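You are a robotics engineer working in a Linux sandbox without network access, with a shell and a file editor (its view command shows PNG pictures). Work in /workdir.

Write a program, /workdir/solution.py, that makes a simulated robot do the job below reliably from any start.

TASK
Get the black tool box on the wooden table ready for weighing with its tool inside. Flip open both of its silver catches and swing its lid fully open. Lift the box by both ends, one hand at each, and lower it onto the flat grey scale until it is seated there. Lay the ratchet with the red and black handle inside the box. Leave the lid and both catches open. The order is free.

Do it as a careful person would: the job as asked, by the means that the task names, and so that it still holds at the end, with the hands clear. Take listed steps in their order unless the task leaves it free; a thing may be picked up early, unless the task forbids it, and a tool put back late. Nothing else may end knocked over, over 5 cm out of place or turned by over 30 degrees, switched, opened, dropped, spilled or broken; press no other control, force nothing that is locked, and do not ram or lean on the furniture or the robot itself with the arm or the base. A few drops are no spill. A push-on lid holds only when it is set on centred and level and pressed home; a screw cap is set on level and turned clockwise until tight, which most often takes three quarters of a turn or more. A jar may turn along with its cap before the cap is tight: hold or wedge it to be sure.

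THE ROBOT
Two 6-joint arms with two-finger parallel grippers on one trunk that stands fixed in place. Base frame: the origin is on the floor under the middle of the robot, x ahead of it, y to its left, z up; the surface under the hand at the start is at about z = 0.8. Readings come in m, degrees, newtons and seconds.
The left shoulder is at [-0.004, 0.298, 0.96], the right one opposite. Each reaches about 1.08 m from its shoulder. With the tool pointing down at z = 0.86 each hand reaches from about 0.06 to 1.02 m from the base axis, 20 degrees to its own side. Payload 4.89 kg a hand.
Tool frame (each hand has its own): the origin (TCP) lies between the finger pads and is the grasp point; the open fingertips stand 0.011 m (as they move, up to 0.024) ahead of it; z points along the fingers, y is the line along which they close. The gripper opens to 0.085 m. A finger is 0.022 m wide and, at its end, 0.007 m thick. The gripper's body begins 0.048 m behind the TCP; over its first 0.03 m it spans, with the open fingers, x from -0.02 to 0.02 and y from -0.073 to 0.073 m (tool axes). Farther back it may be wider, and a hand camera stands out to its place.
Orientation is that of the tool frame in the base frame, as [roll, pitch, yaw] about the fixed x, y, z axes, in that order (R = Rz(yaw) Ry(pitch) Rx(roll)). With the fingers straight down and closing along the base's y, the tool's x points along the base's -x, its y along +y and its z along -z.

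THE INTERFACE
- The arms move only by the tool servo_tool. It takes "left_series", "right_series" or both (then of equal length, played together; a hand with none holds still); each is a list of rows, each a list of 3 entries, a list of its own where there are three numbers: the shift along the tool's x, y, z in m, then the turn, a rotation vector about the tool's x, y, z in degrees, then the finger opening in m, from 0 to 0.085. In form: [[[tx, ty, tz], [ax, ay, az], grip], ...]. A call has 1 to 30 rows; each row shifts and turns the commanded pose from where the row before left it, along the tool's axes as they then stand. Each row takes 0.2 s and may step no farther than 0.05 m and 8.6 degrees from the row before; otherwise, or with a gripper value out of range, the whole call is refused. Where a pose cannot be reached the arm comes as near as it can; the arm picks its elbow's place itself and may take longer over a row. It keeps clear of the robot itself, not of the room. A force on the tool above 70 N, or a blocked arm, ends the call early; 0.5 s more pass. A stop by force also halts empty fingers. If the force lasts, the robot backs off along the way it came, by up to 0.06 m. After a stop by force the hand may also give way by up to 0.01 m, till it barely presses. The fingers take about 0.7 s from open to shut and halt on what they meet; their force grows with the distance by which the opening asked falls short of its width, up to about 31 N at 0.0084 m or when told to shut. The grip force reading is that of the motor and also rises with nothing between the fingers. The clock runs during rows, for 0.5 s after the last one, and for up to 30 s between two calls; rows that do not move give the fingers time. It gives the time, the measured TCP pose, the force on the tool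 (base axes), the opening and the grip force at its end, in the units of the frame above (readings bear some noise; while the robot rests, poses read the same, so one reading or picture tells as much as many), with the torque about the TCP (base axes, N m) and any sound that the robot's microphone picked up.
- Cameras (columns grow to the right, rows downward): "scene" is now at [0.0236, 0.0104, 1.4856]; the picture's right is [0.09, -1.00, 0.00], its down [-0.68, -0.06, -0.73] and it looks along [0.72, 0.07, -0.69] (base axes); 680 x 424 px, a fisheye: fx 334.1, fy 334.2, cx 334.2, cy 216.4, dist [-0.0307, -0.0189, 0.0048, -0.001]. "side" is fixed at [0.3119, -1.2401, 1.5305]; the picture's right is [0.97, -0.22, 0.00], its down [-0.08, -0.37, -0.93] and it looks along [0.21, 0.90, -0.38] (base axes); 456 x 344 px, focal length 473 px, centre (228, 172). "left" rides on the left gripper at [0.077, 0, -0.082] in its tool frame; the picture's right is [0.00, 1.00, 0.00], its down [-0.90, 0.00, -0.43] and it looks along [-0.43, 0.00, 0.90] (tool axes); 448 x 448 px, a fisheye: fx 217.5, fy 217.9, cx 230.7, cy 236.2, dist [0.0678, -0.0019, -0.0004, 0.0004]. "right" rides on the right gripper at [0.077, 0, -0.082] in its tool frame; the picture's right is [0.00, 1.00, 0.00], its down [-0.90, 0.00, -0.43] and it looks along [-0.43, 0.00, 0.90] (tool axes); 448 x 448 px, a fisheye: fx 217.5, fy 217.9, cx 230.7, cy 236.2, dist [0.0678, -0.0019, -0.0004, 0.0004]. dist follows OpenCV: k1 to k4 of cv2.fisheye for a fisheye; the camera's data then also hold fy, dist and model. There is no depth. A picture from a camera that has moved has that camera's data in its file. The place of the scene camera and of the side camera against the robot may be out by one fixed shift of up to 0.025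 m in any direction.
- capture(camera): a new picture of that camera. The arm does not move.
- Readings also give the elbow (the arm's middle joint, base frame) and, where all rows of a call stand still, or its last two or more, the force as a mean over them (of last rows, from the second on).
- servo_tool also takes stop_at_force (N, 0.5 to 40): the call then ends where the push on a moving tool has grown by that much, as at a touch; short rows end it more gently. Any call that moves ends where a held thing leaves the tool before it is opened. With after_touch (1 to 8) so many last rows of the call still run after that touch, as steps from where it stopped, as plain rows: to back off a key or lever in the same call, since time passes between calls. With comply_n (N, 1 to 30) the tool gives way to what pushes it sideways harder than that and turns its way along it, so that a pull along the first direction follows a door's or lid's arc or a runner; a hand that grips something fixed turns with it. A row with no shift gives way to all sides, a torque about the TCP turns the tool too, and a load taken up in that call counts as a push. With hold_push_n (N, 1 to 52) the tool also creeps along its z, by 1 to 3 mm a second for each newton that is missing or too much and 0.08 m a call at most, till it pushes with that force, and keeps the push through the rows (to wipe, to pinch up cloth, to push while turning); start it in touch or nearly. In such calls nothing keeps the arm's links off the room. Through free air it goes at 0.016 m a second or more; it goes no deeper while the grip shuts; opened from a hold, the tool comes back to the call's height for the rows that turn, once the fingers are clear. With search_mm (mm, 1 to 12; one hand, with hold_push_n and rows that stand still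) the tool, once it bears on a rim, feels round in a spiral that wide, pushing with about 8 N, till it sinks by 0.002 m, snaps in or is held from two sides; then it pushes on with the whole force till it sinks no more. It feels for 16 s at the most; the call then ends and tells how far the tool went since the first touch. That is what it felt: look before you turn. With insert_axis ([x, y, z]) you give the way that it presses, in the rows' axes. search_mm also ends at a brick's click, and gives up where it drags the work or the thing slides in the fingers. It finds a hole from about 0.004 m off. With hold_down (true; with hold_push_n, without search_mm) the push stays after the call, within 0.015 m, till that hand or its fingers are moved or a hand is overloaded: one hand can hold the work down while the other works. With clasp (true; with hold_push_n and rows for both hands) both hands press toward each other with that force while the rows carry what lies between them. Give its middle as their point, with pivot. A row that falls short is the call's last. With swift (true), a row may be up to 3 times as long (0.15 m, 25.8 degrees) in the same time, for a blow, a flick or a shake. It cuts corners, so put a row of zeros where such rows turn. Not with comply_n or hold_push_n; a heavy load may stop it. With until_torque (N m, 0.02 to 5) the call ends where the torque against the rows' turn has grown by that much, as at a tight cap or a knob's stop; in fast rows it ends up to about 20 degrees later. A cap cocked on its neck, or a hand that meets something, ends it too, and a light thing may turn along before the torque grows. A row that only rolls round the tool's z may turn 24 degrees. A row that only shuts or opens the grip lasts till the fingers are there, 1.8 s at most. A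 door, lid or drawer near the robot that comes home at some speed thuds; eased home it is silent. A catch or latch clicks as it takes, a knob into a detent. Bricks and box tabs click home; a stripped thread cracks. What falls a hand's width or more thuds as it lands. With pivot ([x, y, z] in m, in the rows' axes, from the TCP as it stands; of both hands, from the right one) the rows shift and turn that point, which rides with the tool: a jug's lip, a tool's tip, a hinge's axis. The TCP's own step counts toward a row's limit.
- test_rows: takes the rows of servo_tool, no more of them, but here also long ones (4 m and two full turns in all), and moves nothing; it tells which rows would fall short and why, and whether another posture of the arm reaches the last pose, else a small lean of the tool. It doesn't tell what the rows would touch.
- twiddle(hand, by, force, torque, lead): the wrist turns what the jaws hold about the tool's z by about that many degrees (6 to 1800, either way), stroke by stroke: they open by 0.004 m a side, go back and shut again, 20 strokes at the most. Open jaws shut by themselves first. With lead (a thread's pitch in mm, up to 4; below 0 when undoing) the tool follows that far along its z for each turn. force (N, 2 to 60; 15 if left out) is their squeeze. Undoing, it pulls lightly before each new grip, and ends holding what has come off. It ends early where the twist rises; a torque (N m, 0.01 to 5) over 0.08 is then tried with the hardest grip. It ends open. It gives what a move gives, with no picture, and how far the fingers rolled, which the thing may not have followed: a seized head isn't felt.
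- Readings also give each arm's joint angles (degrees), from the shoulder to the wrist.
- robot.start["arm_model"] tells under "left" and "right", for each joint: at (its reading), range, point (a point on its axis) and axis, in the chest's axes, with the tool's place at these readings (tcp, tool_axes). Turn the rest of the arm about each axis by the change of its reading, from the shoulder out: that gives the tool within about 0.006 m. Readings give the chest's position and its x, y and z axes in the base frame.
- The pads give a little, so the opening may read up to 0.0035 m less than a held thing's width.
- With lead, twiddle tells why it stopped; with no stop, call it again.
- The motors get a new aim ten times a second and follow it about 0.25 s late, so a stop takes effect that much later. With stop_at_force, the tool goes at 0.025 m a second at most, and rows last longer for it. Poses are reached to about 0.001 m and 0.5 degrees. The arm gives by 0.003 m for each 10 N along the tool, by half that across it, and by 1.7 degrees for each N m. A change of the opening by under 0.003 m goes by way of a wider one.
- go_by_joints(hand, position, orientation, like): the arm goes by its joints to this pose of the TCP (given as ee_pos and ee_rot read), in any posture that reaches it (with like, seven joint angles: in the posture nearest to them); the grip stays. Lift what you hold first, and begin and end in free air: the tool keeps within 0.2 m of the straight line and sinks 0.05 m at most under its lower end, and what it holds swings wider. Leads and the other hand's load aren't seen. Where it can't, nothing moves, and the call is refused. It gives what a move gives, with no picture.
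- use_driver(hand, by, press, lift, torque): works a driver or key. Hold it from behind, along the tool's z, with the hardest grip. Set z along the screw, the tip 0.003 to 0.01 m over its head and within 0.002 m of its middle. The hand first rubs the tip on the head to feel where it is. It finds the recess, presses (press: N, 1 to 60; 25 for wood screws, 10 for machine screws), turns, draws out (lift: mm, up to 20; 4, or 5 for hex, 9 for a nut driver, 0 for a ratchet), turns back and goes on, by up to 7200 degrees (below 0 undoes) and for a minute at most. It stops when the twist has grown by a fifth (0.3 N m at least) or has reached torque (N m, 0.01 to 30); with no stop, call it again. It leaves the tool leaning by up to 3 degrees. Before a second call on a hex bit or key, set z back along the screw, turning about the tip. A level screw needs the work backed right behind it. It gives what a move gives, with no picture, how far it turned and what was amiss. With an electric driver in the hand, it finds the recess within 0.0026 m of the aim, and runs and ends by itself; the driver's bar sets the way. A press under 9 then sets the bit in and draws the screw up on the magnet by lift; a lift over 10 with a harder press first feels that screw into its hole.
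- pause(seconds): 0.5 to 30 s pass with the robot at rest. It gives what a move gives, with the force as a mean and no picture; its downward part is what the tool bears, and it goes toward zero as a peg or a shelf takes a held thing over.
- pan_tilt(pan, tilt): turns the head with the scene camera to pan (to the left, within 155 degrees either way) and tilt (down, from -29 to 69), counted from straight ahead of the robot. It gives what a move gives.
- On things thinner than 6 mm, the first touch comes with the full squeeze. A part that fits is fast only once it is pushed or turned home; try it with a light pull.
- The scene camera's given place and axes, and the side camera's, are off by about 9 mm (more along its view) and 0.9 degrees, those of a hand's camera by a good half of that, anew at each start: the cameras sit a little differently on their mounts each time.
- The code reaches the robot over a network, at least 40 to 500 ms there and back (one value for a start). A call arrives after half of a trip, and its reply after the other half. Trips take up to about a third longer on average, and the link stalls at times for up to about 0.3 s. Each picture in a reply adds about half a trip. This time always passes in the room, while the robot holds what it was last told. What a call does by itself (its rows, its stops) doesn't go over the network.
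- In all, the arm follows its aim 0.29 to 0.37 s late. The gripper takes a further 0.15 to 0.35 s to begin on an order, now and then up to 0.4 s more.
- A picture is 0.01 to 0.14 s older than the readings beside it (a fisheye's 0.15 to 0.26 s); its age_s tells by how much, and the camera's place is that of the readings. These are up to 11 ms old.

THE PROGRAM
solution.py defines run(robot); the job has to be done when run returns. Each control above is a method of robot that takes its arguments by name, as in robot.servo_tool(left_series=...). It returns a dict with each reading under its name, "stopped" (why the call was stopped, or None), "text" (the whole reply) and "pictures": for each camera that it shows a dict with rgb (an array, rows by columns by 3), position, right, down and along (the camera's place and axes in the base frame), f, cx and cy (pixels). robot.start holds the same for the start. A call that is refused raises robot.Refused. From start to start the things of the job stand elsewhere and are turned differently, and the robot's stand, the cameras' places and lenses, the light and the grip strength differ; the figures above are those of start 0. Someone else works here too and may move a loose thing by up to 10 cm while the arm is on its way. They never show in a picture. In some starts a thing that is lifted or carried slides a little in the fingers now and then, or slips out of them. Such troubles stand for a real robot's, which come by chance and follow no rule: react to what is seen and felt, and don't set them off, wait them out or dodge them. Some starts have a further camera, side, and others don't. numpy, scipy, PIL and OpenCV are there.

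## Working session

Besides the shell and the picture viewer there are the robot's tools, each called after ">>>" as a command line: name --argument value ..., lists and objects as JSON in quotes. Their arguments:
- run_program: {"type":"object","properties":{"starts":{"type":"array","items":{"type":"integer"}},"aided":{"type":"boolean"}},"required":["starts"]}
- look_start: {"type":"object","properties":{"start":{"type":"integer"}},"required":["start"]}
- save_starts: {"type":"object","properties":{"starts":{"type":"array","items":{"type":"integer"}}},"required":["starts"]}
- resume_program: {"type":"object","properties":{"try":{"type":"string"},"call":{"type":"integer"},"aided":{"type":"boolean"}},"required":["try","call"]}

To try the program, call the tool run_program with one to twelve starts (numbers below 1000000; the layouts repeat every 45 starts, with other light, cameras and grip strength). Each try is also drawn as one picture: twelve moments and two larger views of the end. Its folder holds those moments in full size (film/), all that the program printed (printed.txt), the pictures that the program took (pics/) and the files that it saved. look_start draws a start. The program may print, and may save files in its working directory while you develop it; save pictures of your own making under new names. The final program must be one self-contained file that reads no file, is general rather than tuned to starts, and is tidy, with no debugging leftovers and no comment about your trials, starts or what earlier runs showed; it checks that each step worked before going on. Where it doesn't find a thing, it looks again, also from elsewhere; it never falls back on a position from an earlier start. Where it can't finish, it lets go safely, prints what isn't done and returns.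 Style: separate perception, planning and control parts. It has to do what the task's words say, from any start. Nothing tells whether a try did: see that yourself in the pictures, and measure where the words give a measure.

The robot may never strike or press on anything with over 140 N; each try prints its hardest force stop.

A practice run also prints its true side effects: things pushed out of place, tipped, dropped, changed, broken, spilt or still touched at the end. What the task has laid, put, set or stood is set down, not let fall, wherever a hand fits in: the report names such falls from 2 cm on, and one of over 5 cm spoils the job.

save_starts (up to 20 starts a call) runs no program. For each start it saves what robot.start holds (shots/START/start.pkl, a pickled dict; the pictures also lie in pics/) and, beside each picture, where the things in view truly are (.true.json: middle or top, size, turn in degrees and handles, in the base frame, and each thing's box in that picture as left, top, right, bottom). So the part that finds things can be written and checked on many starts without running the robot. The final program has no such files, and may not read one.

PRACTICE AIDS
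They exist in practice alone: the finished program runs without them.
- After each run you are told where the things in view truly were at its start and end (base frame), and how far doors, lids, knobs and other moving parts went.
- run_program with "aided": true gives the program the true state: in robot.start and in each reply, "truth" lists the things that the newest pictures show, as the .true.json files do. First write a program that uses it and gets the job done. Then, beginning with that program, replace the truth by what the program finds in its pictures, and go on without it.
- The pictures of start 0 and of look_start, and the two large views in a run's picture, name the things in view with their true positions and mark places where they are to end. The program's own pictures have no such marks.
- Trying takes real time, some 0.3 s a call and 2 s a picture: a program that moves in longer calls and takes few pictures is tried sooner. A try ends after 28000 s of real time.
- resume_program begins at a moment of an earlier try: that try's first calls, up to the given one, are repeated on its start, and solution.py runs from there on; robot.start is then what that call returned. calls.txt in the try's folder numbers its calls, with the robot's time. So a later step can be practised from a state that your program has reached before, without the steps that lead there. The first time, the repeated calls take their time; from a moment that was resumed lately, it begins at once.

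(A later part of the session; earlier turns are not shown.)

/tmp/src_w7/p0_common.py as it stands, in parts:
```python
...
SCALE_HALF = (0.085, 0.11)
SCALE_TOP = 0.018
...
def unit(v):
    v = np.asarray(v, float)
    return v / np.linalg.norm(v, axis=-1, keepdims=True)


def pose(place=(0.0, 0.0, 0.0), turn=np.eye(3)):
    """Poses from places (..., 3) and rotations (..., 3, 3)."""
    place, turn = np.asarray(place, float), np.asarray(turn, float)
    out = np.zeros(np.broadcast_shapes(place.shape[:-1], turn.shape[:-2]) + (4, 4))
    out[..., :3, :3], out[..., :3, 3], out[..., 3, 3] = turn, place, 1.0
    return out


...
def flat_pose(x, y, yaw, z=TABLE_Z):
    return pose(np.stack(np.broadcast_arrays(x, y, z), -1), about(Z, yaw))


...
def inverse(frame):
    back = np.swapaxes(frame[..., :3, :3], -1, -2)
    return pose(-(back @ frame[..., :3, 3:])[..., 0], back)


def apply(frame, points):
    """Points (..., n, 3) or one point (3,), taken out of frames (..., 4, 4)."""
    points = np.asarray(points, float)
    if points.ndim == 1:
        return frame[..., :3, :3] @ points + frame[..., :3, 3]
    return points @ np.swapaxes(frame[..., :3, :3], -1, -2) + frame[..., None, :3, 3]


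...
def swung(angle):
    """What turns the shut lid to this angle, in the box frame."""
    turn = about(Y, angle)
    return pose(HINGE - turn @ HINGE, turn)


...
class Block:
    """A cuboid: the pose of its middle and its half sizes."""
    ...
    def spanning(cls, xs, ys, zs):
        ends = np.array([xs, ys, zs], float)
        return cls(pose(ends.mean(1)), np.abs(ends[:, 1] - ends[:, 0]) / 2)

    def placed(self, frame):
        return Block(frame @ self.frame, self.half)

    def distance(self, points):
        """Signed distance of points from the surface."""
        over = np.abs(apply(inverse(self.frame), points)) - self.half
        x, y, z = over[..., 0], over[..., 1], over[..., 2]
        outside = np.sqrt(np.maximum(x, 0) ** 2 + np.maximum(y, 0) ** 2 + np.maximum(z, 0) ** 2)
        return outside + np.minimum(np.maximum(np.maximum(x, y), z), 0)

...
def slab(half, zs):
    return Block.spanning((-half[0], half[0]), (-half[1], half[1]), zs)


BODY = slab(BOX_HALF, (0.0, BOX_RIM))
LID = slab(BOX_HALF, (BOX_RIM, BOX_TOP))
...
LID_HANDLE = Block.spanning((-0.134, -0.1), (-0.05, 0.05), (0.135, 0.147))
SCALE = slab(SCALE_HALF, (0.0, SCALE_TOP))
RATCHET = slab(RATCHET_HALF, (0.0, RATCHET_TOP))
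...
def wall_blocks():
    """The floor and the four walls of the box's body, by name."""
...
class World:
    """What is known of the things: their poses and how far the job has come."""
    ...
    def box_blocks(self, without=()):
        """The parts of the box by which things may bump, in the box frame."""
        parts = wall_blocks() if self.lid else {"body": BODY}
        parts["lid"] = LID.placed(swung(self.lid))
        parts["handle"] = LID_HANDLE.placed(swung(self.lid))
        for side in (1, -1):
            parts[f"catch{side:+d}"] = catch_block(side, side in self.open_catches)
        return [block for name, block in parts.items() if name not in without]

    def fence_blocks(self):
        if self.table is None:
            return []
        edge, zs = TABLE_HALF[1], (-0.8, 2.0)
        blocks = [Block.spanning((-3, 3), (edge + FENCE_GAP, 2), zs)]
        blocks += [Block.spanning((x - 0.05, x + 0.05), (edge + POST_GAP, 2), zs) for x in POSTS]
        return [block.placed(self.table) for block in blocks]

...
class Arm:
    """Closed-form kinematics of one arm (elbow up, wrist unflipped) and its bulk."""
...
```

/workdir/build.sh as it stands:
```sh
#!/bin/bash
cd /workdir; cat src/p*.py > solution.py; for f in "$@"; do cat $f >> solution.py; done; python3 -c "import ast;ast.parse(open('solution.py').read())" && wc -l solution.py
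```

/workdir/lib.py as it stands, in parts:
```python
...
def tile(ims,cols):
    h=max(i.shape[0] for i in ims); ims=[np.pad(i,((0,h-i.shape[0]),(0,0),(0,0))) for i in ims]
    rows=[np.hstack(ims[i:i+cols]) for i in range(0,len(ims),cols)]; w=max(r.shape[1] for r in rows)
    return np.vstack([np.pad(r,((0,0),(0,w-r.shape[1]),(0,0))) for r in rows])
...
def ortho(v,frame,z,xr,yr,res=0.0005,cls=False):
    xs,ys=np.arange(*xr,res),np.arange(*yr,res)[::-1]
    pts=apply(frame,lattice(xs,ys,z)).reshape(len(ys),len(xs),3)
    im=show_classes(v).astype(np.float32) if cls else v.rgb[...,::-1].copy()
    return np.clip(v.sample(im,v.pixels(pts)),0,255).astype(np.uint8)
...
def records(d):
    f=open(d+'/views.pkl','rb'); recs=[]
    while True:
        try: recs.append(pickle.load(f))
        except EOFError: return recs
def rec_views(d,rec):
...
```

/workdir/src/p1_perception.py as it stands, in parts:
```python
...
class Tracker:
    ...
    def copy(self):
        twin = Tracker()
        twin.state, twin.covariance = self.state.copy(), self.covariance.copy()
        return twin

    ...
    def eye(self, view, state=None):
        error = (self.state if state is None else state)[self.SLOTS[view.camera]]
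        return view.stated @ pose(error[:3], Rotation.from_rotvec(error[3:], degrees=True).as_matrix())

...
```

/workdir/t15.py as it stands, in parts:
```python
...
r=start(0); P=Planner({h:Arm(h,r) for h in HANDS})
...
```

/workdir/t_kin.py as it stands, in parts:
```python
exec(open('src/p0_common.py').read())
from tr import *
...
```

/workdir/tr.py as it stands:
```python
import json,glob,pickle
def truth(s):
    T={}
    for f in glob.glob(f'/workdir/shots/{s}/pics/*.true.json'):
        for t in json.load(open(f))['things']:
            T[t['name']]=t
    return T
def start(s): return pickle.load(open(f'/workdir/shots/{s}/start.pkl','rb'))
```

View /tmp/a.png

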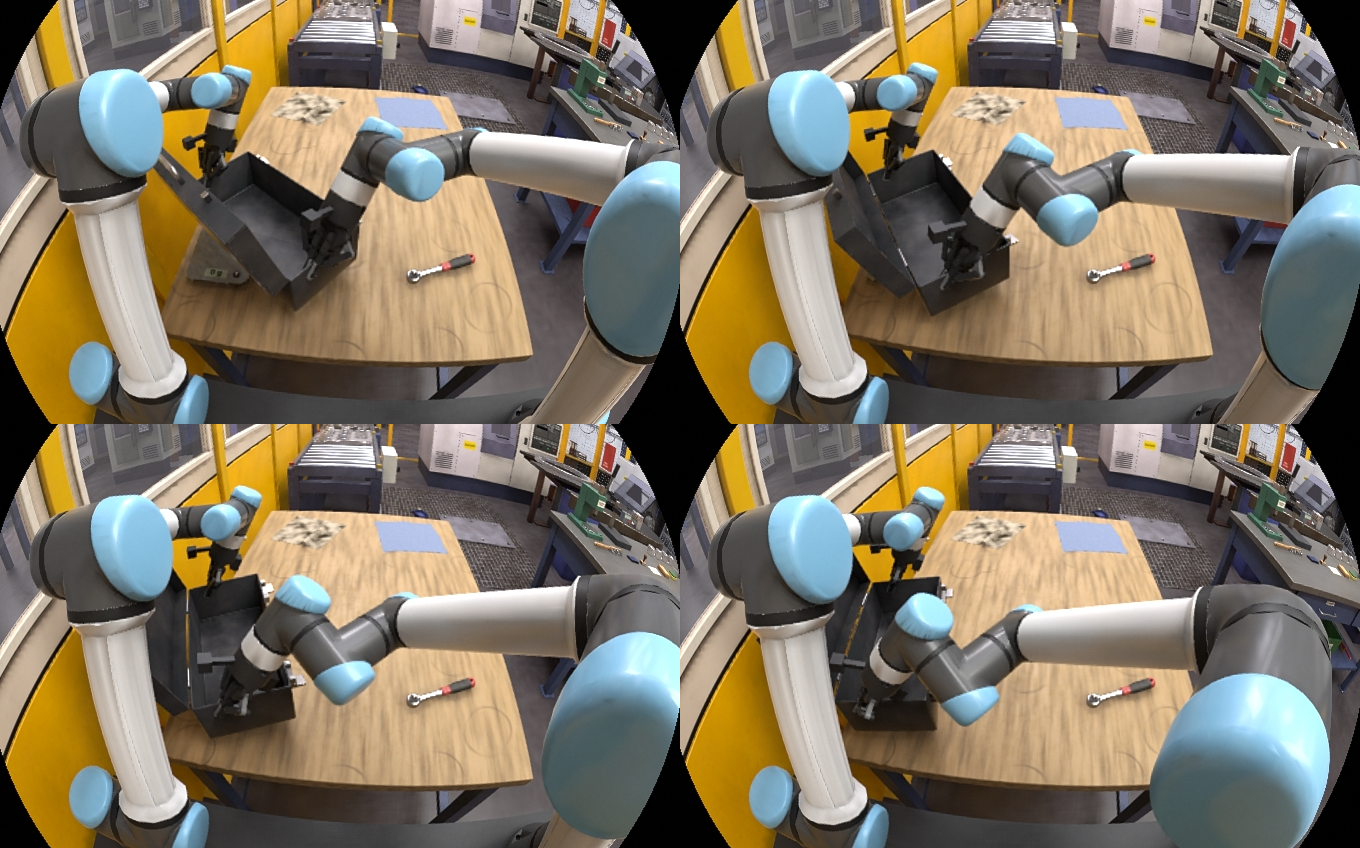

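View /workdir/runs/028_start117/film.png

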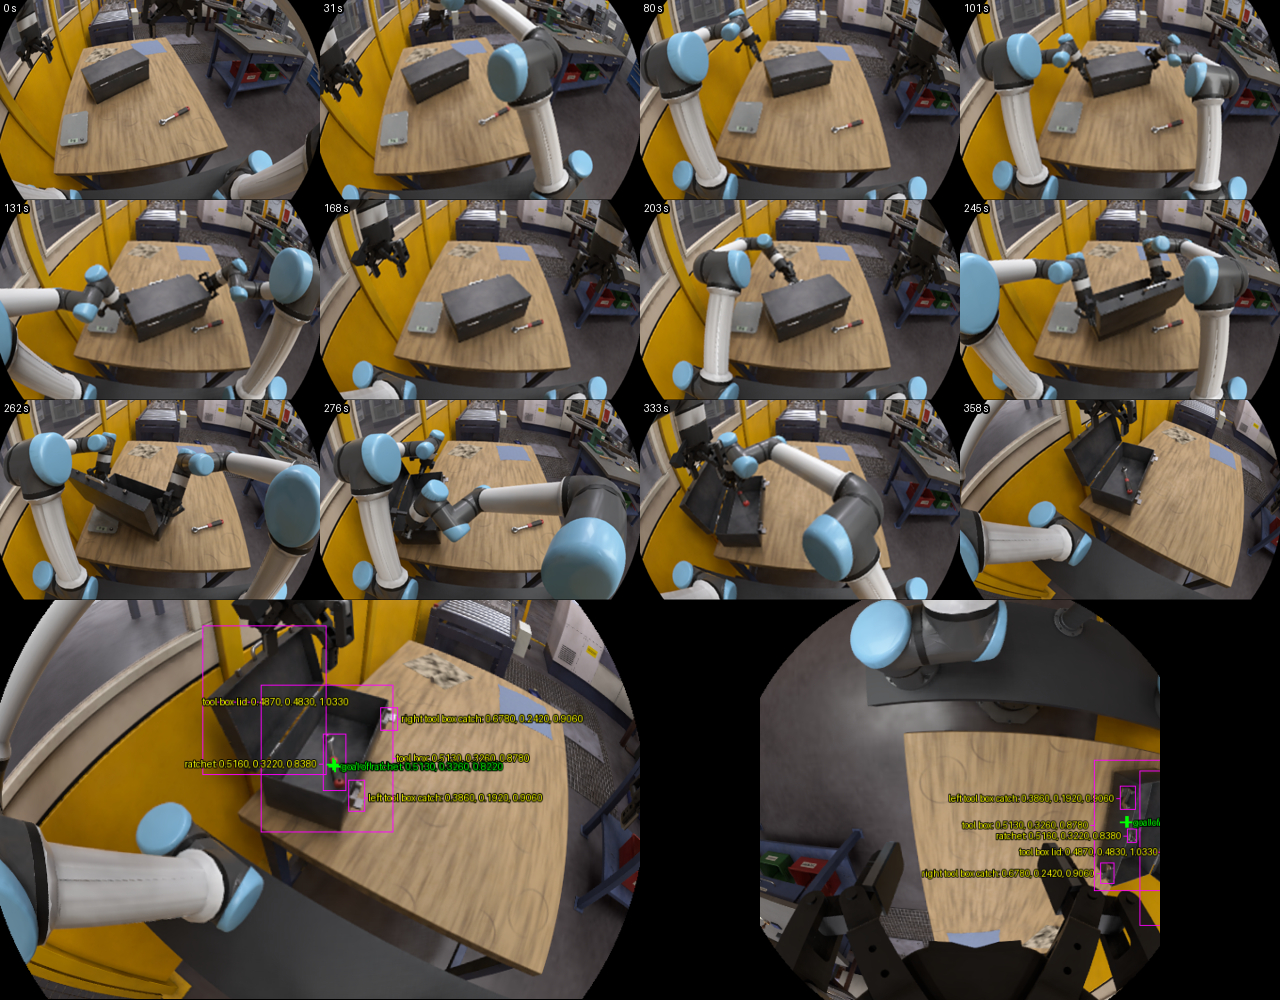

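```bash
cd /workdir; cat > t23.py <<'E'
from lib import *
d='runs/028_start117'; recs=records(d)
n_links=len(Arm.LINK_RADII)
import re
pos={}
for l in open(d+'/trace.txt'):
    m=re.match(r'\s+#(\d+) t\d+ n\d+ l \[([^\]]*)\].* r \[([^\]]*)\]',l)
    if m: pos[int(m[1])]=[np.array(m[k].split(),float) for k in (2,3)]
for rec in recs:
    if rec['n'] in (90,92,94,96,98):
        w=World(**rec['world']); c,r=rec['bulk']; c,r=c[:n_links],r[:n_links]
        L,R=pos[rec['n']-1]; yv=unit((L-R)*(1,1,0)); yaw=np.degrees(np.arctan2(yv[1],yv[0]))+90
        f=flat_pose(*((L+R)/2)[:2],yaw,0.847)@pose(-0.043*X)
        print(rec['n'],'box',f[:2,3],yaw)
        for name,b in [('lid',LID.placed(f@swung(105))),('handle',LID_HANDLE.placed(f@swung(105)))]+[('fence%d'%i,b) for i,b in enumerate(w.fence_blocks())]:
            g=b.distance(c)-r; g[:3]=9; print('   ',name,'%.3f'%g.min(),g.argmin(),c[g.argmin()])
print(w.table)
E
python3 t23.py
```

```text
90 box [0.5397 0.1633] 155.64003897231294
    lid 0.045 13 [0.4886 0.4297 1.2492]
    handle 0.125 12 [0.4338 0.4276 1.2704]
    fence0 0.079 16 [0.5972 0.459  1.2067]
    fence1 0.086 13 [0.4886 0.4297 1.2492]
    fence2 0.542 20 [0.701  0.3063 1.1783]
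92 box [0.5339 0.2031] 142.06170612106268
    lid 0.025 14 [0.5659 0.4318 1.2204]
    handle 0.064 12 [0.456  0.4277 1.2619]
    fence0 0.079 16 [0.62   0.4589 1.1997]
    fence1 0.086 13 [0.511  0.4298 1.2412]
    fence2 0.522 20 [0.7249 0.3041 1.1765]
94 box [0.5264 0.2426] 127.91310458992632
    lid 0.017 16 [0.6314 0.4505 1.1917]
    handle 0.020 12 [0.4673 0.4219 1.2547]
    fence0 0.087 16 [0.6314 0.4505 1.1917]
    fence1 0.094 12 [0.4673 0.4219 1.2547]
    fence2 0.518 20 [0.7354 0.2925 1.1767]
96 box [0.5195 0.2832] 113.97717266967268
    lid 0.011 16 [0.6324 0.4431 1.1821]
    handle 0.022 12 [0.4693 0.4166 1.2485]
    fence0 0.095 16 [0.6324 0.4431 1.1821]
    fence1 0.099 12 [0.4693 0.4166 1.2485]
    fence2 0.521 21 [0.7273 0.3011 1.1428]
98 box [0.5135 0.3242] 100.03312055433116
    lid 0.019 16 [0.6235 0.4344 1.1709]
    handle 0.052 13 [0.5161 0.4101 1.2192]
    fence0 0.103 16 [0.6235 0.4344 1.1709]
    fence1 0.105 11 [0.4017 0.4108 1.2706]
    fence2 0.532 21 [0.7202 0.2915 1.1435]
[[ 1.      0.0008  0.      0.9006]
 [-0.0008  1.      0.     -0.0005]
 [ 0.      0.      1.      0.8   ]
 [ 0.      0.      0.      1.    ]]
```

```bash
cd /workdir; cat > t24.py <<'E'
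from lib import *
ims=[]
for d in ('runs/028_start112','runs/028_start114','runs/028_start118'):
    for rec in records(d):
        w=World(**rec['world'])
        if len(w.open_catches)==2 and not w.lid and len(rec['cams'])==1:
            vs,_=rec_views(d,rec); v=vs[0]; print(d,rec['n'],apply(inverse(w.box),v.eye[:3,3]))
            ims.append(v.rgb[...,::-1].astype(np.uint8))
            o=ortho(v,w.box,0.137,(-0.2,-0.04),(-0.2,0.2),0.0005); o=np.rot90(o).copy(); ims.append(o)
cv2.imwrite('/tmp/a.png',tile(ims,2))
E
python3 t24.py
```

```text
runs/028_start112 32 [-0.2259 -0.0851  0.2779]
runs/028_start114 32 [-0.2242 -0.0784  0.2725]
runs/028_start118 32 [-0.2227 -0.073   0.286 ]
```

View /tmp/a.png

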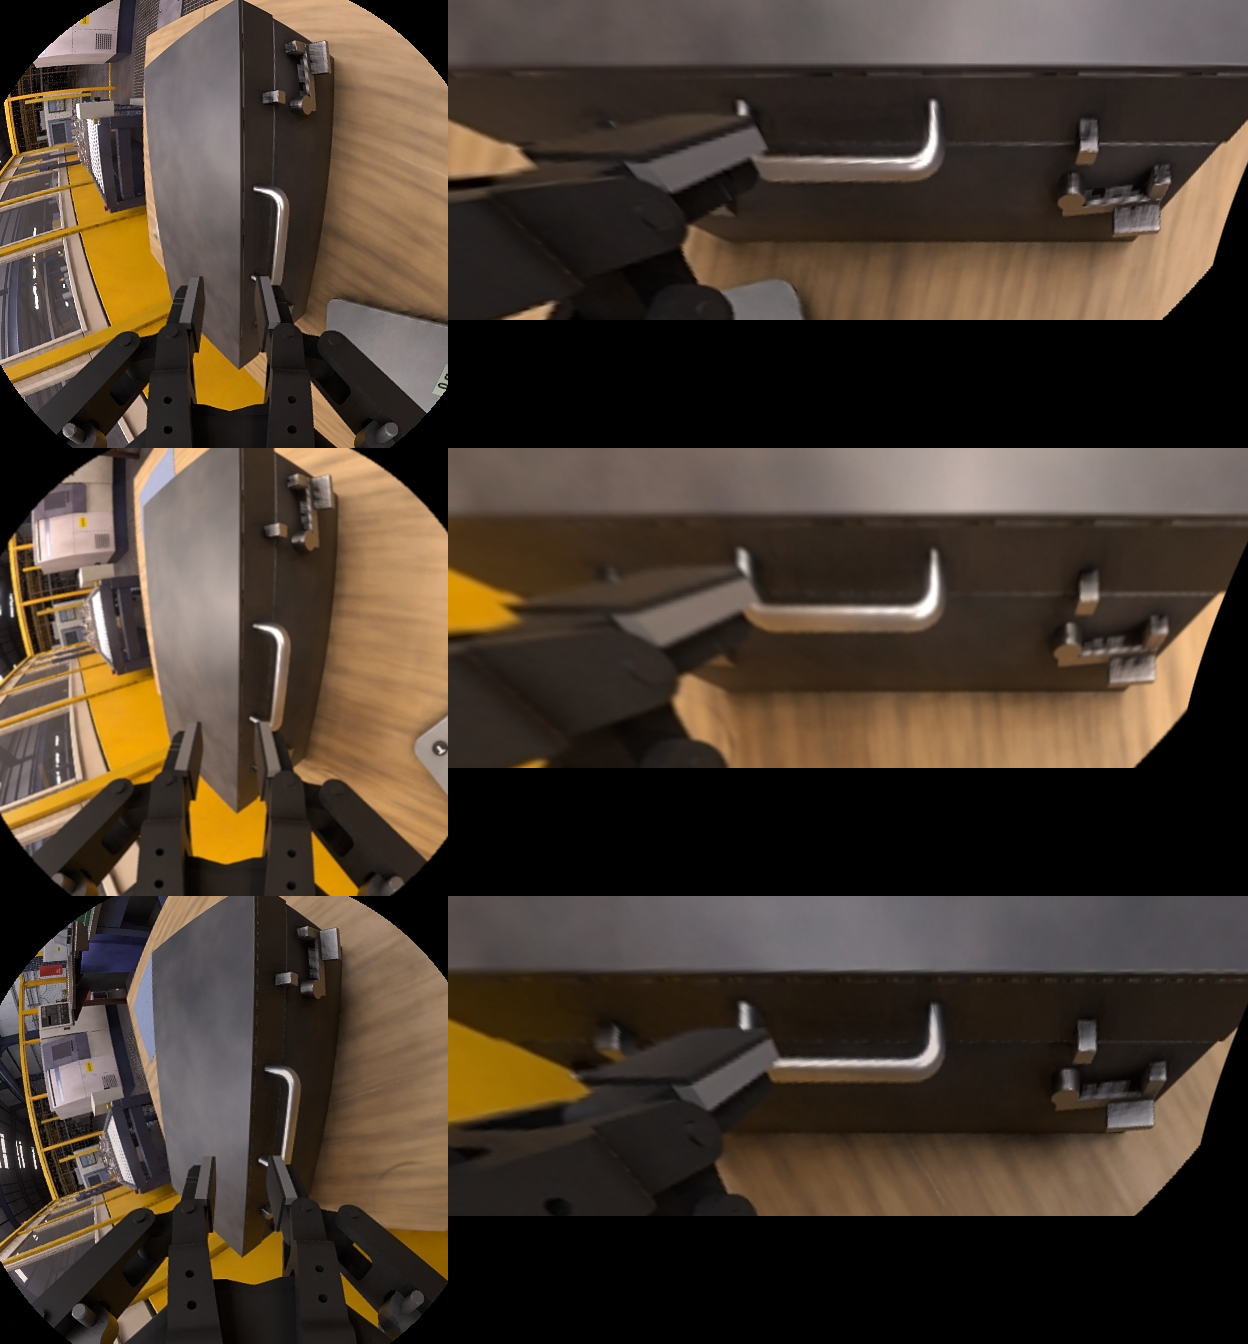

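```bash
cd /workdir; python3 - <<'E'
p='src/p0_common.py'
s=open(p).read()
s=s.replace("SCALE = slab(SCALE_HALF, (0.0, SCALE_TOP))","LID_KEEPERS = Block.spanning((-0.116, -0.1), (-0.126, 0.126), (0.123, 0.136))\nSCALE = slab(SCALE_HALF, (0.0, SCALE_TOP))")
s=s.replace("""        parts = wall_blocks() if self.lid else {"body": BODY}
""","""        parts = wall_blocks() | {"keepers": LID_KEEPERS.placed(swung(self.lid))} if self.lid else {"body": BODY}
""")
open(p,'w').write(s)
E
(python3 t19.py 1 4 27 > /tmp/a.txt &  python3 t3.py 0 3 5 7 8 19 29 38 42 > /tmp/b.txt; wait); cat /tmp/a.txt; cut -c1-230 /tmp/b.txt
```

```text
27 ok   clasp[2.1 L-15,18R-30,-18→0.61,0.09,116] open[0.0 0.1 0.6@103] rat[0.0] pinch[3.2 L30,10R50,-10→S 0.51,0.33,79] inf(n63 c20) 18.7(n269 c170) 18.7(n393 c259) 18.6(n1670 c301) 97s
27 ok   clasp[1.9 L0,18R-30,-18→0.56,0.00,-120] open[0.0 0.0 0.3@103] pinch[6.1 L10,-20R10,-20→S 0.53,0.32,-139] rat[0.4] inf(n63 c20) 19.0(n272 c186) 11.9(n396 c45) 31s
27 ok   clasp[2.0 L0,18R-30,-18→0.51,0.05,105] open[0.0 0.0 0.3@103] rat[0.0] pinch[2.5 L30,10R40,0→S 0.52,0.32,77] inf(n63 c20) 17.8(n254 c149) 17.8(n378 c179) 18.8(n1524 c330) 69s
27 ok   clasp[1.9 L0,18R-30,-18→0.61,0.00,-120] open[0.1 0.0 0.3@103] pinch[6.7 L10,-20R10,-20→S 0.53,0.32,-140] rat[0.4] inf(n63 c20) 18.9(n264 c192) 12.4(n388 c34) 12.6(n1630 c34) 42s
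 0 0.88  0.01  151 clasp[3.0 L-30,18R-0,-28→0.36,-0.05,180] open[0.0 0.0 0.3@103] pinch[1.6 L30,0R30,0→S 0.58,0.17,149] rat[0.0] 11.6(n63 c9) 5.9(n528 c68) 19s
 3 0.83  0.15   32 open[0.0 0.0 1.1@103] rat[0.0] pinch[2.6 L30,10R40,0→S 0.47,0.10,106] 3.8(n63 c6) 1s
 5 0.74 -0.01 -102 open[0.4 0.0 1.1@103] pinch[4.8 L50,20R30,-10→0.66,0.25,-15] rat[0.4] pinch[2.4 L0,10R30,-10→S 0.38,0.20,-66] 20.7(n63 c64) 9.5(n1078 c203) 7.6(n844 c306) 81s
 7 0.79  0.12    6 open[0.0 0.0 0.9@103] pinch[1.0 L0,0R10,0→0.76,0.05,0] rat[0.0] pinch[4.7 L0,10R-20,20→S 0.48,0.43,-71] inf(n63 c5) 7.5(n501 c63) 5.9(n488 c45) 18s
 8 0.93 -0.17   85 SLIDE[6.3 L-21,-28R18,-0→0.81,-0.05,30] open[0.0 0.0 1.2@103] rat[0.2] pinch[6.9 L30,-20R30,20→S 0.96,0.18,-9] inf(n63 c0) 27.3(n111 c62) inf(n63 c0) 27.8(n235 c67) inf(n187 c0) 30.3(n748 c251) inf(n187 c0) 21s
19 0.91  0.25   -2 open[0.0 0.0 1.7@95] pinch[2.3 L20,10R50,0→0.41,0.10,0] rat[0.0] pinch[4.0 L-10,20R0,0→S 0.57,0.39,-24] inf(n63 c8) inf(n63 c8) 7.0(n496 c25) 6s
29 0.72 -0.12  -68 open[0.0 0.0 0.3@103] pinch[1.9 L50,0R0,0→S 0.30,0.03,-39] rat[1.6] 4.2(n63 c10) 2s
38 0.70  0.15  158 open[0.1 0.6 2.4@103] rat[0.1] pinch[1.4 L20,0R20,0→S 0.34,-0.02,-162] 5.2(n63 c4) 2s
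42 0.91  0.28  -18 open[0.0 0.0 1.7@95] pinch[3.3 L20,10R20,20→S 0.55,0.18,52] rat[0.0] 5.4(n63 c19) 4s
```

```bash
cd /workdir; ./build.sh; awk 'length>120' solution.py; python3 -m pyflakes solution.py 2>&1 | head; md5sum solution.py
```

```text
2280 solution.py
python3.13: No module named pyflakes
8ddf2d28af7d07b8087437a4db26e7ec  solution.py
```

>>> run_program --starts '[120,121,122,123,124,125,126,127,128,129,130,131]'

```text
start 120: the program ran to its end; ended at 329 s after 125 calls; force stops 0; side effects: none; picture: runs/029_start120/film.png
truly, at the start (base frame, m): left tool box catch middle [0.685, 0.31, 0.918], turned to 0.0 degrees (shut 0.0, open 80.0); right tool box catch middle [0.808, 0.084, 0.918], turned to 0.0 degrees (shut 0.0, open 80.0); tool box lid middle [0.841, 0.248, 0.952], turned to -0.0 degrees (shut 0.0, open 105.0); tool box middle [0.844, 0.25, 0.86], turned 29.0 degrees; parts scale middle [0.494, 0.066, 0.809], turned 33.0 degrees; ratchet middle [0.807, -0.158, 0.816], turned -149.0 degrees
truly, at the end (base frame, m): left tool box catch middle [0.428, 0.244, 0.905], turned to 80.0 degrees (shut 0.0, open 80.0); right tool box catch middle [0.33, -0.036, 0.905], turned to 80.0 degrees (shut 0.0, open 80.0); tool box lid middle [0.634, 0.015, 1.033], turned to 105.0 degrees (shut 0.0, open 105.0); tool box middle [0.484, 0.068, 0.878], turned -19.0 degrees; parts scale middle [0.494, 0.066, 0.809], turned 33.0 degrees; ratchet middle [0.462, 0.006, 0.838], turned 71.0 degrees; inside of the tool box top [0.484, 0.068, 0.821], turned -19.0 degrees
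truly, parts that move: left tool box catch turns from 0 (shut) to 80 (open) degrees: 0 at the start, 0 to 80 on the way, 80 at the end; right tool box catch turns from 0 (shut) to 80 (open) degrees: 0 at the start, 0 to 80 on the way, 80 at the end; tool box lid turns from 0 (shut) to 105 (open) degrees: -0 at the start, -0 to 105 on the way, 105 at the end; parts scale tare button slides from 0 (shut) to 2 (open) mm: -0 at the start, -0 to -0 on the way, -0 at the end
The open box stands on the scale with the ratchet in it.

start 121: the program ran to its end; ended at 237 s after 98 calls; force stops 0; side effects: none; picture: runs/029_start121/film.png
truly, at the start (base frame, m): left tool box catch middle [0.564, 0.299, 0.918], turned to 0.0 degrees (shut 0.0, open 80.0); right tool box catch middle [0.566, 0.043, 0.918], turned to 0.0 degrees (shut 0.0, open 80.0); tool box lid middle [0.672, 0.172, 0.952], turned to -0.0 degrees (shut 0.0, open 105.0); tool box middle [0.676, 0.172, 0.86], turned 0.0 degrees; parts scale middle [0.416, 0.079, 0.809], turned 173.0 degrees; ratchet middle [0.409, -0.338, 0.816], turned -133.0 degrees
truly, at the end (base frame, m): left tool box catch middle [0.472, 0.246, 0.905], turned to 80.0 degrees (shut 0.0, open 80.0); right tool box catch middle [0.241, 0.06, 0.905], turned to 80.0 degrees (shut 0.0, open 80.0); tool box lid middle [0.526, -0.057, 1.033], turned to 105.0 degrees (shut 0.0, open 105.0); tool box middle [0.426, 0.067, 0.878], turned -51.0 degrees; parts scale middle [0.416, 0.079, 0.809], turned 173.0 degrees; ratchet middle [0.375, 0.025, 0.838], turned 39.0 degrees; inside of the tool box top [0.426, 0.067, 0.821], turned -51.0 degrees
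truly, parts that move: left tool box catch turns from 0 (shut) to 80 (open) degrees: 0 at the start, 0 to 80 on the way, 80 at the end; right tool box catch turns from 0 (shut) to 80 (open) degrees: 0 at the start, 0 to 80 on the way, 80 at the end; tool box lid turns from 0 (shut) to 105 (open) degrees: -0 at the start, -0 to 105 on the way, 105 at the end; parts scale tare button slides from 0 (shut) to 2 (open) mm: -0 at the start, -0 to -0 on the way, -0 at the end
The open box stands on the scale with the ratchet in it.

start 122: the program ran to its end; ended at 240 s after 98 calls; force stops 0; side effects: none; picture: runs/029_start122/film.png
truly, at the start (base frame, m): left tool box catch middle [0.801, 0.191, 0.918], turned to 0.0 degrees (shut 0.0, open 80.0); right tool box catch middle [0.721, -0.053, 0.918], turned to 0.0 degrees (shut 0.0, open 80.0); tool box lid middle [0.862, 0.036, 0.952], turned to -0.0 degrees (shut 0.0, open 105.0); tool box middle [0.866, 0.035, 0.86], turned -18.0 degrees; parts scale middle [0.519, 0.121, 0.809], turned 100.0 degrees; ratchet middle [0.419, -0.12, 0.816], turned -138.0 degrees
truly, at the end (base frame, m): left tool box catch middle [0.327, 0.126, 0.905], turned to 80.0 degrees (shut 0.0, open 80.0); right tool box catch middle [0.55, -0.07, 0.905], turned to 80.0 degrees (shut 0.0, open 80.0); tool box lid middle [0.617, 0.23, 1.033], turned to 105.0 degrees (shut 0.0, open 105.0); tool box middle [0.512, 0.111, 0.878], turned 48.0 degrees; parts scale middle [0.519, 0.121, 0.809], turned 100.0 degrees; ratchet middle [0.535, 0.088, 0.838], turned 137.0 degrees; inside of the tool box top [0.512, 0.111, 0.821], turned 48.0 degrees
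truly, parts that move: left tool box catch turns from 0 (shut) to 80 (open) degrees: 0 at the start, 0 to 80 on the way, 80 at the end; right tool box catch turns from 0 (shut) to 80 (open) degrees: 0 at the start, 0 to 80 on the way, 80 at the end; tool box lid turns from 0 (shut) to 105 (open) degrees: -0 at the start, -0 to 105 on the way, 105 at the end; parts scale tare button slides from 0 (shut) to 2 (open) mm: -0 at the start, -0 to -0 on the way, -0 at the end
The open box stands on the scale with the ratchet in it.

start 123: the program ran to its end; ended at 288 s after 109 calls; force stops 0; side effects: none; picture: runs/029_start123/film.png
truly, at the start (base frame, m): left tool box catch middle [0.877, -0.106, 0.918], turned to 0.0 degrees (shut 0.0, open 80.0); right tool box catch middle [0.962, 0.136, 0.918], turned to 0.0 degrees (shut 0.0, open 80.0); tool box lid middle [0.819, 0.051, 0.952], turned to -0.0 degrees (shut 0.0, open 105.0); tool box middle [0.815, 0.052, 0.86], turned 161.0 degrees; parts scale middle [0.383, 0.07, 0.809], turned 8.0 degrees; ratchet middle [0.58, -0.119, 0.816], turned -71.0 degrees
truly, at the end (base frame, m): left tool box catch middle [0.287, -0.076, 0.905], turned to 80.0 degrees (shut 0.0, open 80.0); right tool box catch middle [0.557, 0.046, 0.905], turned to 80.0 degrees (shut 0.0, open 80.0); tool box lid middle [0.311, 0.231, 1.033], turned to 105.0 degrees (shut 0.0, open 105.0); tool box middle [0.376, 0.086, 0.878], turned 114.0 degrees; parts scale middle [0.383, 0.07, 0.809], turned 8.0 degrees; ratchet middle [0.41, 0.1, 0.838], turned -157.0 degrees; inside of the tool box top [0.376, 0.086, 0.821], turned 114.0 degrees
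truly, parts that move: left tool box catch turns from 0 (shut) to 80 (open) degrees: 0 at the start, 0 to 80 on the way, 80 at the end; right tool box catch turns from 0 (shut) to 80 (open) degrees: 0 at the start, 0 to 80 on the way, 80 at the end; tool box lid turns from 0 (shut) to 105 (open) degrees: -0 at the start, -0 to 105 on the way, 105 at the end; parts scale tare button slides from 0 (shut) to 2 (open) mm: -0 at the start, -0 to -0 on the way, -0 at the end
The open box stands on the scale with the ratchet in it.

start 124: the program ran to its end; ended at 235 s after 96 calls; force stops 0; side effects: none; picture: runs/029_start124/film.png
truly, at the start (base frame, m): left tool box catch middle [0.594, 0.258, 0.918], turned to 0.0 degrees (shut 0.0, open 80.0); right tool box catch middle [0.688, 0.019, 0.918], turned to 0.0 degrees (shut 0.0, open 80.0); tool box lid middle [0.74, 0.177, 0.952], turned to -0.0 degrees (shut 0.0, open 105.0); tool box middle [0.744, 0.179, 0.86], turned 21.0 degrees; parts scale middle [0.42, 0.257, 0.809], turned 57.0 degrees; ratchet middle [0.358, -0.186, 0.816], turned 167.0 degrees
truly, at the end (base frame, m): left tool box catch middle [0.265, 0.376, 0.905], turned to 80.0 degrees (shut 0.0, open 80.0); right tool box catch middle [0.328, 0.086, 0.905], turned to 80.0 degrees (shut 0.0, open 80.0); tool box lid middle [0.56, 0.288, 1.033], turned to 105.0 degrees (shut 0.0, open 105.0); tool box middle [0.405, 0.255, 0.878], turned 12.0 degrees; parts scale middle [0.42, 0.257, 0.809], turned 57.0 degrees; ratchet middle [0.422, 0.189, 0.838], turned 102.0 degrees; inside of the tool box top [0.405, 0.255, 0.821], turned 12.0 degrees
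truly, parts that move: left tool box catch turns from 0 (shut) to 80 (open) degrees: 0 at the start, 0 to 80 on the way, 80 at the end; right tool box catch turns from 0 (shut) to 80 (open) degrees: 0 at the start, 0 to 80 on the way, 80 at the end; tool box lid turns from 0 (shut) to 105 (open) degrees: -0 at the start, -0 to 105 on the way, 105 at the end; parts scale tare button slides from 0 (shut) to 2 (open) mm: -0 at the start, -0 to -0 on the way, -0 at the end
The open box stands on the scale with the ratchet in it.

start 125: the program ran to its end; ended at 311 s after 122 calls; force stops 0; side effects: none; picture: runs/029_start125/film.png
truly, at the start (base frame, m): left tool box catch middle [0.724, 0.043, 0.918], turned to 0.0 degrees (shut 0.0, open 80.0); right tool box catch middle [0.735, -0.213, 0.918], turned to 0.0 degrees (shut 0.0, open 80.0); tool box lid middle [0.836, -0.08, 0.952], turned to -0.0 degrees (shut 0.0, open 105.0); tool box middle [0.84, -0.08, 0.86], turned 2.0 degrees; parts scale middle [0.541, 0.01, 0.809], turned -69.0 degrees; ratchet middle [0.621, -0.278, 0.816], turned -61.0 degrees
truly, at the end (base frame, m): left tool box catch middle [0.367, 0.046, 0.905], turned to 80.0 degrees (shut 0.0, open 80.0); right tool box catch middle [0.577, -0.164, 0.905], turned to 80.0 degrees (shut 0.0, open 80.0); tool box lid middle [0.663, 0.132, 1.033], turned to 105.0 degrees (shut 0.0, open 105.0); tool box middle [0.55, 0.019, 0.878], turned 45.0 degrees; parts scale middle [0.541, 0.01, 0.809], turned -69.0 degrees; ratchet middle [0.597, -0.026, 0.838], turned 134.0 degrees; inside of the tool box top [0.55, 0.019, 0.821], turned 45.0 degrees
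truly, parts that move: left tool box catch turns from 0 (shut) to 80 (open) degrees: 0 at the start, 0 to 80 on the way, 80 at the end; right tool box catch turns from 0 (shut) to 80 (open) degrees: 0 at the start, 0 to 80 on the way, 80 at the end; tool box lid turns from 0 (shut) to 105 (open) degrees: -0 at the start, -0 to 105 on the way, 105 at the end; parts scale tare button slides from 0 (shut) to 2 (open) mm: -0 at the start, -0 to -0 on the way, -0 at the end
Setback: the next step is out of reach.
The open box stands on the scale with the ratchet in it.

start 126: the program ran to its end; ended at 194 s after 65 calls; force stops 0; side effects: none; picture: runs/029_start126/film.png
truly, at the start (base frame, m): left tool box catch middle [0.896, -0.877, 0.918], turned to 0.0 degrees (shut 0.0, open 80.0); right tool box catch middle [0.641, -0.848, 0.918], turned to 0.0 degrees (shut 0.0, open 80.0); tool box lid middle [0.756, -0.969, 0.952], turned to -0.0 degrees (shut 0.0, open 105.0); tool box middle [0.756, -0.972, 0.86], turned -97.0 degrees; parts scale middle [0.855, -0.623, 0.809], turned 39.0 degrees; ratchet middle [0.357, -0.585, 0.816], turned 88.0 degrees
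truly, at the end (base frame, m): left tool box catch middle [0.915, -0.881, 0.887], turned to 80.0 degrees (shut 0.0, open 80.0); right tool box catch middle [0.621, -0.845, 0.887], turned to 80.0 degrees (shut 0.0, open 80.0); tool box lid middle [0.735, -1.131, 1.015], turned to 105.0 degrees (shut 0.0, open 105.0); tool box middle [0.755, -0.973, 0.86], turned -97.0 degrees; parts scale middle [0.855, -0.623, 0.809], turned 39.0 degrees; ratchet middle [0.726, -0.968, 0.82], turned 172.0 degrees
truly, parts that move: left tool box catch turns from 0 (shut) to 80 (open) degrees: 0 at the start, 0 to 80 on the way, 80 at the end; right tool box catch turns from 0 (shut) to 80 (open) degrees: 0 at the start, 0 to 80 on the way, 80 at the end; tool box lid turns from 0 (shut) to 105 (open) degrees: -0 at the start, -0 to 105 on the way, 105 at the end; parts scale tare button slides from 0 (shut) to 2 (open) mm: -0 at the start, -0 to -0 on the way, -0 at the end
No safe way to go on was found within the arms' reach.
Not done: the box on the scale.

start 127: the program ran to its end; ended at 323 s after 125 calls; force stops 0; side effects: none; picture: runs/029_start127/film.png
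truly, at the start (base frame, m): left tool box catch middle [0.669, -0.015, 0.918], turned to 0.0 degrees (shut 0.0, open 80.0); right tool box catch middle [0.925, -0.034, 0.918], turned to 0.0 degrees (shut 0.0, open 80.0); tool box lid middle [0.805, 0.082, 0.952], turned to -0.0 degrees (shut 0.0, open 105.0); tool box middle [0.805, 0.086, 0.86], turned 86.0 degrees; parts scale middle [0.46, 0.19, 0.809], turned 171.0 degrees; ratchet middle [0.334, -0.006, 0.816], turned -168.0 degrees; parts scale tare button middle [0.42, 0.284, 0.819], slid to -0.0 (shut 0.0, open 0.002)
truly, at the end (base frame, m): left tool box catch middle [0.525, 0.358, 0.905], turned to 80.0 degrees (shut 0.0, open 80.0); right tool box catch middle [0.283, 0.186, 0.905], turned to 80.0 degrees (shut 0.0, open 80.0); tool box lid middle [0.56, 0.052, 1.033], turned to 105.0 degrees (shut 0.0, open 105.0); tool box middle [0.468, 0.182, 0.878], turned -55.0 degrees; parts scale middle [0.46, 0.19, 0.809], turned 171.0 degrees; ratchet middle [0.441, 0.161, 0.838], turned 35.0 degrees; inside of the tool box top [0.468, 0.182, 0.821], turned -55.0 degrees
truly, parts that move: left tool box catch turns from 0 (shut) to 80 (open) degrees: 0 at the start, 0 to 80 on the way, 80 at the end; right tool box catch turns from 0 (shut) to 80 (open) degrees: 0 at the start, 0 to 80 on the way, 80 at the end; tool box lid turns from 0 (shut) to 105 (open) degrees: -0 at the start, -0 to 105 on the way, 105 at the end; parts scale tare button slides from 0 (shut) to 2 (open) mm: -0 at the start, -0 to -0 on the way, -0 at the end
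The open box stands on the scale with the ratchet in it.

start 128: the program ran to its end; ended at 305 s after 124 calls; force stops 0; side effects: none; picture: runs/029_start128/film.png
truly, at the start (base frame, m): left tool box catch middle [0.759, -0.009, 0.918], turned to 0.0 degrees (shut 0.0, open 80.0); right tool box catch middle [0.856, 0.229, 0.918], turned to 0.0 degrees (shut 0.0, open 80.0); tool box lid middle [0.709, 0.15, 0.952], turned to -0.0 degrees (shut 0.0, open 105.0); tool box middle [0.705, 0.152, 0.86], turned 158.0 degrees; parts scale middle [0.349, -0.017, 0.809], turned 86.0 degrees; ratchet middle [0.37, -0.293, 0.816], turned -150.0 degrees
truly, at the end (base frame, m): left tool box catch middle [0.487, -0.13, 0.905], turned to 80.0 degrees (shut 0.0, open 80.0); right tool box catch middle [0.393, 0.152, 0.905], turned to 80.0 degrees (shut 0.0, open 80.0); tool box lid middle [0.184, -0.074, 1.033], turned to 105.0 degrees (shut 0.0, open 105.0); tool box middle [0.335, -0.024, 0.878], turned -162.0 degrees; parts scale middle [0.349, -0.017, 0.809], turned 86.0 degrees; ratchet middle [0.336, -0.019, 0.838], turned -73.0 degrees; inside of the tool box top [0.335, -0.024, 0.821], turned -162.0 degrees
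truly, parts that move: left tool box catch turns from 0 (shut) to 80 (open) degrees: 0 at the start, 0 to 80 on the way, 80 at the end; right tool box catch turns from 0 (shut) to 80 (open) degrees: 0 at the start, 0 to 80 on the way, 80 at the end; tool box lid turns from 0 (shut) to 105 (open) degrees: -0 at the start, -0 to 105 on the way, 105 at the end; parts scale tare button slides from 0 (shut) to 2 (open) mm: -0 at the start, -0 to -0 on the way, -0 at the end
Setback: a move was stopped: stopped in row 17 (right hand): the held thing left the tool; the commanded pose is now the measured one.
The open box stands on the scale with the ratchet in it.

start 129: the program ran to its end; ended at 232 s after 96 calls; force stops 0; side effects: none; picture: runs/029_start129/film.png
truly, at the start (base frame, m): left tool box catch middle [0.618, 0.234, 0.918], turned to 0.0 degrees (shut 0.0, open 80.0); right tool box catch middle [0.676, -0.016, 0.918], turned to 0.0 degrees (shut 0.0, open 80.0); tool box lid middle [0.751, 0.133, 0.952], turned to -0.0 degrees (shut 0.0, open 105.0); tool box middle [0.755, 0.134, 0.86], turned 13.0 degrees; parts scale middle [0.457, -0.038, 0.809], turned 99.0 degrees; ratchet middle [0.313, -0.323, 0.816], turned 42.0 degrees
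truly, at the end (base frame, m): left tool box catch middle [0.274, 0.022, 0.905], turned to 80.0 degrees (shut 0.0, open 80.0); right tool box catch middle [0.431, -0.23, 0.905], turned to 80.0 degrees (shut 0.0, open 80.0); tool box lid middle [0.582, 0.039, 1.033], turned to 105.0 degrees (shut 0.0, open 105.0); tool box middle [0.447, -0.045, 0.878], turned 32.0 degrees; parts scale middle [0.457, -0.038, 0.809], turned 99.0 degrees; ratchet middle [0.467, -0.076, 0.838], turned 123.0 degrees; inside of the tool box top [0.447, -0.045, 0.821], turned 32.0 degrees
truly, parts that move: left tool box catch turns from 0 (shut) to 80 (open) degrees: 0 at the start, 0 to 80 on the way, 80 at the end; right tool box catch turns from 0 (shut) to 80 (open) degrees: 0 at the start, 0 to 80 on the way, 80 at the end; tool box lid turns from 0 (shut) to 105 (open) degrees: -0 at the start, -0 to 105 on the way, 105 at the end; parts scale tare button slides from 0 (shut) to 2 (open) mm: -0 at the start, -0 to -0 on the way, -0 at the end
The open box stands on the scale with the ratchet in it.

start 130: the program ran to its end; ended at 365 s after 134 calls; force stops 0; side effects: ratchet was dropped, not set down; ratchet was let fall 11 cm into its place; picture: runs/029_start130/film.png
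truly, at the start (base frame, m): left tool box catch middle [0.572, -0.007, 0.918], turned to 0.0 degrees (shut 0.0, open 80.0); right tool box catch middle [0.688, -0.237, 0.918], turned to 0.0 degrees (shut 0.0, open 80.0); tool box lid middle [0.726, -0.074, 0.952], turned to -0.0 degrees (shut 0.0, open 105.0); tool box middle [0.729, -0.072, 0.86], turned 27.0 degrees; parts scale middle [0.386, 0.104, 0.809], turned 128.0 degrees; ratchet middle [0.353, -0.205, 0.816], turned -161.0 degrees
truly, at the end (base frame, m): left tool box catch middle [0.197, 0.072, 0.905], turned to 80.0 degrees (shut 0.0, open 80.0); right tool box catch middle [0.455, -0.074, 0.905], turned to 80.0 degrees (shut 0.0, open 80.0); tool box lid middle [0.459, 0.234, 1.033], turned to 105.0 degrees (shut 0.0, open 105.0); tool box middle [0.38, 0.095, 0.878], turned 61.0 degrees; parts scale middle [0.386, 0.104, 0.809], turned 128.0 degrees; ratchet middle [0.41, 0.079, 0.838], turned 151.0 degrees; inside of the tool box top [0.38, 0.095, 0.821], turned 61.0 degrees
truly, parts that move: left tool box catch turns from 0 (shut) to 80 (open) degrees: 0 at the start, 0 to 80 on the way, 80 at the end; right tool box catch turns from 0 (shut) to 80 (open) degrees: 0 at the start, 0 to 80 on the way, 80 at the end; tool box lid turns from 0 (shut) to 105 (open) degrees: -0 at the start, -0 to 105 on the way, 105 at the end; parts scale tare button slides from 0 (shut) to 2 (open) mm: -0 at the start, -0 to -0 on the way, -0 at the end
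Setback: the ratchet is not where it was.
Setback: the ratchet was not brought down onto the box's floor.
The open box stands on the scale with the ratchet in it.

start 131: the program ran to its end; ended at 248 s after 103 calls; force stops 0; side effects: none; picture: runs/029_start131/film.png
truly, at the start (base frame, m): left tool box catch middle [0.638, -0.084, 0.918], turned to 0.0 degrees (shut 0.0, open 80.0); right tool box catch middle [0.873, 0.021, 0.918], turned to 0.0 degrees (shut 0.0, open 80.0); tool box lid middle [0.712, 0.066, 0.952], turned to -0.0 degrees (shut 0.0, open 105.0); tool box middle [0.71, 0.07, 0.86], turned 114.0 degrees; parts scale middle [0.302, 0.132, 0.809], turned 39.0 degrees; ratchet middle [0.557, -0.311, 0.816], turned -102.0 degrees
truly, at the end (base frame, m): left tool box catch middle [0.319, -0.043, 0.905], turned to 80.0 degrees (shut 0.0, open 80.0); right tool box catch middle [0.458, 0.219, 0.905], turned to 80.0 degrees (shut 0.0, open 80.0); tool box lid middle [0.15, 0.214, 1.033], turned to 105.0 degrees (shut 0.0, open 105.0); tool box middle [0.291, 0.14, 0.878], turned 152.0 degrees; parts scale middle [0.301, 0.132, 0.809], turned 39.0 degrees; ratchet middle [0.276, 0.113, 0.838], turned -119.0 degrees; inside of the tool box top [0.291, 0.14, 0.821], turned 152.0 degrees
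truly, parts that move: left tool box catch turns from 0 (shut) to 80 (open) degrees: 0 at the start, 0 to 80 on the way, 80 at the end; right tool box catch turns from 0 (shut) to 80 (open) degrees: 0 at the start, 0 to 80 on the way, 80 at the end; tool box lid turns from 0 (shut) to 105 (open) degrees: -0 at the start, -0 to 105 on the way, 105 at the end; parts scale tare button slides from 0 (shut) to 2 (open) mm: -0 at the start, -0 to -0 on the way, -0 at the end
The open box stands on the scale with the ratchet in it.
```

```bash
cd /workdir; ls runs/029_start130/pics | grep png | tr '\n' ' '; cut -c1-220 runs/029_start130/calls.txt | sed -n '38,110p'
```

```text
000_left.png 000_right.png 000_scene.png 000_side.png 004_left.png 008_left.png 012_right.png 015_right.png 019_scene.png 020_left.png 021_right.png 024_right.png 034_left.png 044_left.png 056_left.png 057_scene.png 061_right.png 064_right.png 069_scene.png 070_left.png 071_right.png 074_right.png 076_right.png 088_right.png 089_scene.png 097_scene.png 098_left.png 099_right.png 101_right.png 105_left.png 108_left.png 116_left.png 117_scene.png 124_left.png 127_scene.png 128_left.png 129_right.png 137_scene.png 139_scene.png 141_scene.png 143_scene.png 145_scene.png 156_scene.png 157_left.png 158_right.png 162_scene.png 163_left.png 164_right.png 38 119.9 s servo_tool
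39 122.9 s servo_tool
40 123.2 s capture
41 123.5 s capture
42 129.0 s servo_tool
43 132.3 s servo_tool
44 132.5 s capture
45 140.3 s servo_tool
46 140.6 s capture
47 148.1 s servo_tool
48 151.3 s servo_tool
49 152.6 s pan_tilt
50 152.8 s capture
51 153.2 s capture
52 153.6 s capture
53 164.3 s servo_tool
54 164.5 s capture
55 172.2 s servo_tool
56 172.4 s capture
57 174.3 s servo_tool
58 177.7 s servo_tool
59 179.3 s servo_tool
60 181.8 s servo_tool
61 183.2 s servo_tool
62 189.5 s servo_tool
63 195.5 s servo_tool
64 201.6 s servo_tool
65 201.8 s capture
66 202.2 s capture
67 203.7 s servo_tool
68 206.4 s servo_tool
69 212.3 s servo_tool
70 221.6 s servo_tool
71 227.5 s servo_tool
72 228.7 s pan_tilt
73 229.0 s capture
74 229.4 s capture
75 229.8 s capture
76 237.7 s servo_tool
77 237.9 s capture
78 246.0 s servo_tool
79 251.7 s servo_tool
80 251.9 s capture
81 259.8 s servo_tool
82 260.0 s capture
83 261.9 s servo_tool
84 265.3 s servo_tool
85 266.9 s servo_tool
86 269.4 s servo_tool
87 270.8 s servo_tool
88 273.5 s servo_tool
89 273.8 s capture
90 274.2 s capture
91 275.6 s servo_tool
92 279.8 s servo_tool
93 283.8 s servo_tool
94 285.3 s servo_tool
95 288.9 s servo_tool
96 289.1 s capture
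97 294.2 s servo_tool
98 299.1 s servo_tool
99 299.3 s capture
100 299.7 s capture
101 300.1 s capture
102 307.3 s servo_tool
103 308.4 s servo_tool
104 310.2 s servo_tool
105 312.8 s servo_tool
106 316.5 s servo_tool
107 319.9 s servo_tool
108 320.2 s capture
109 323.7 s servo_tool
110 323.9 s capture
```

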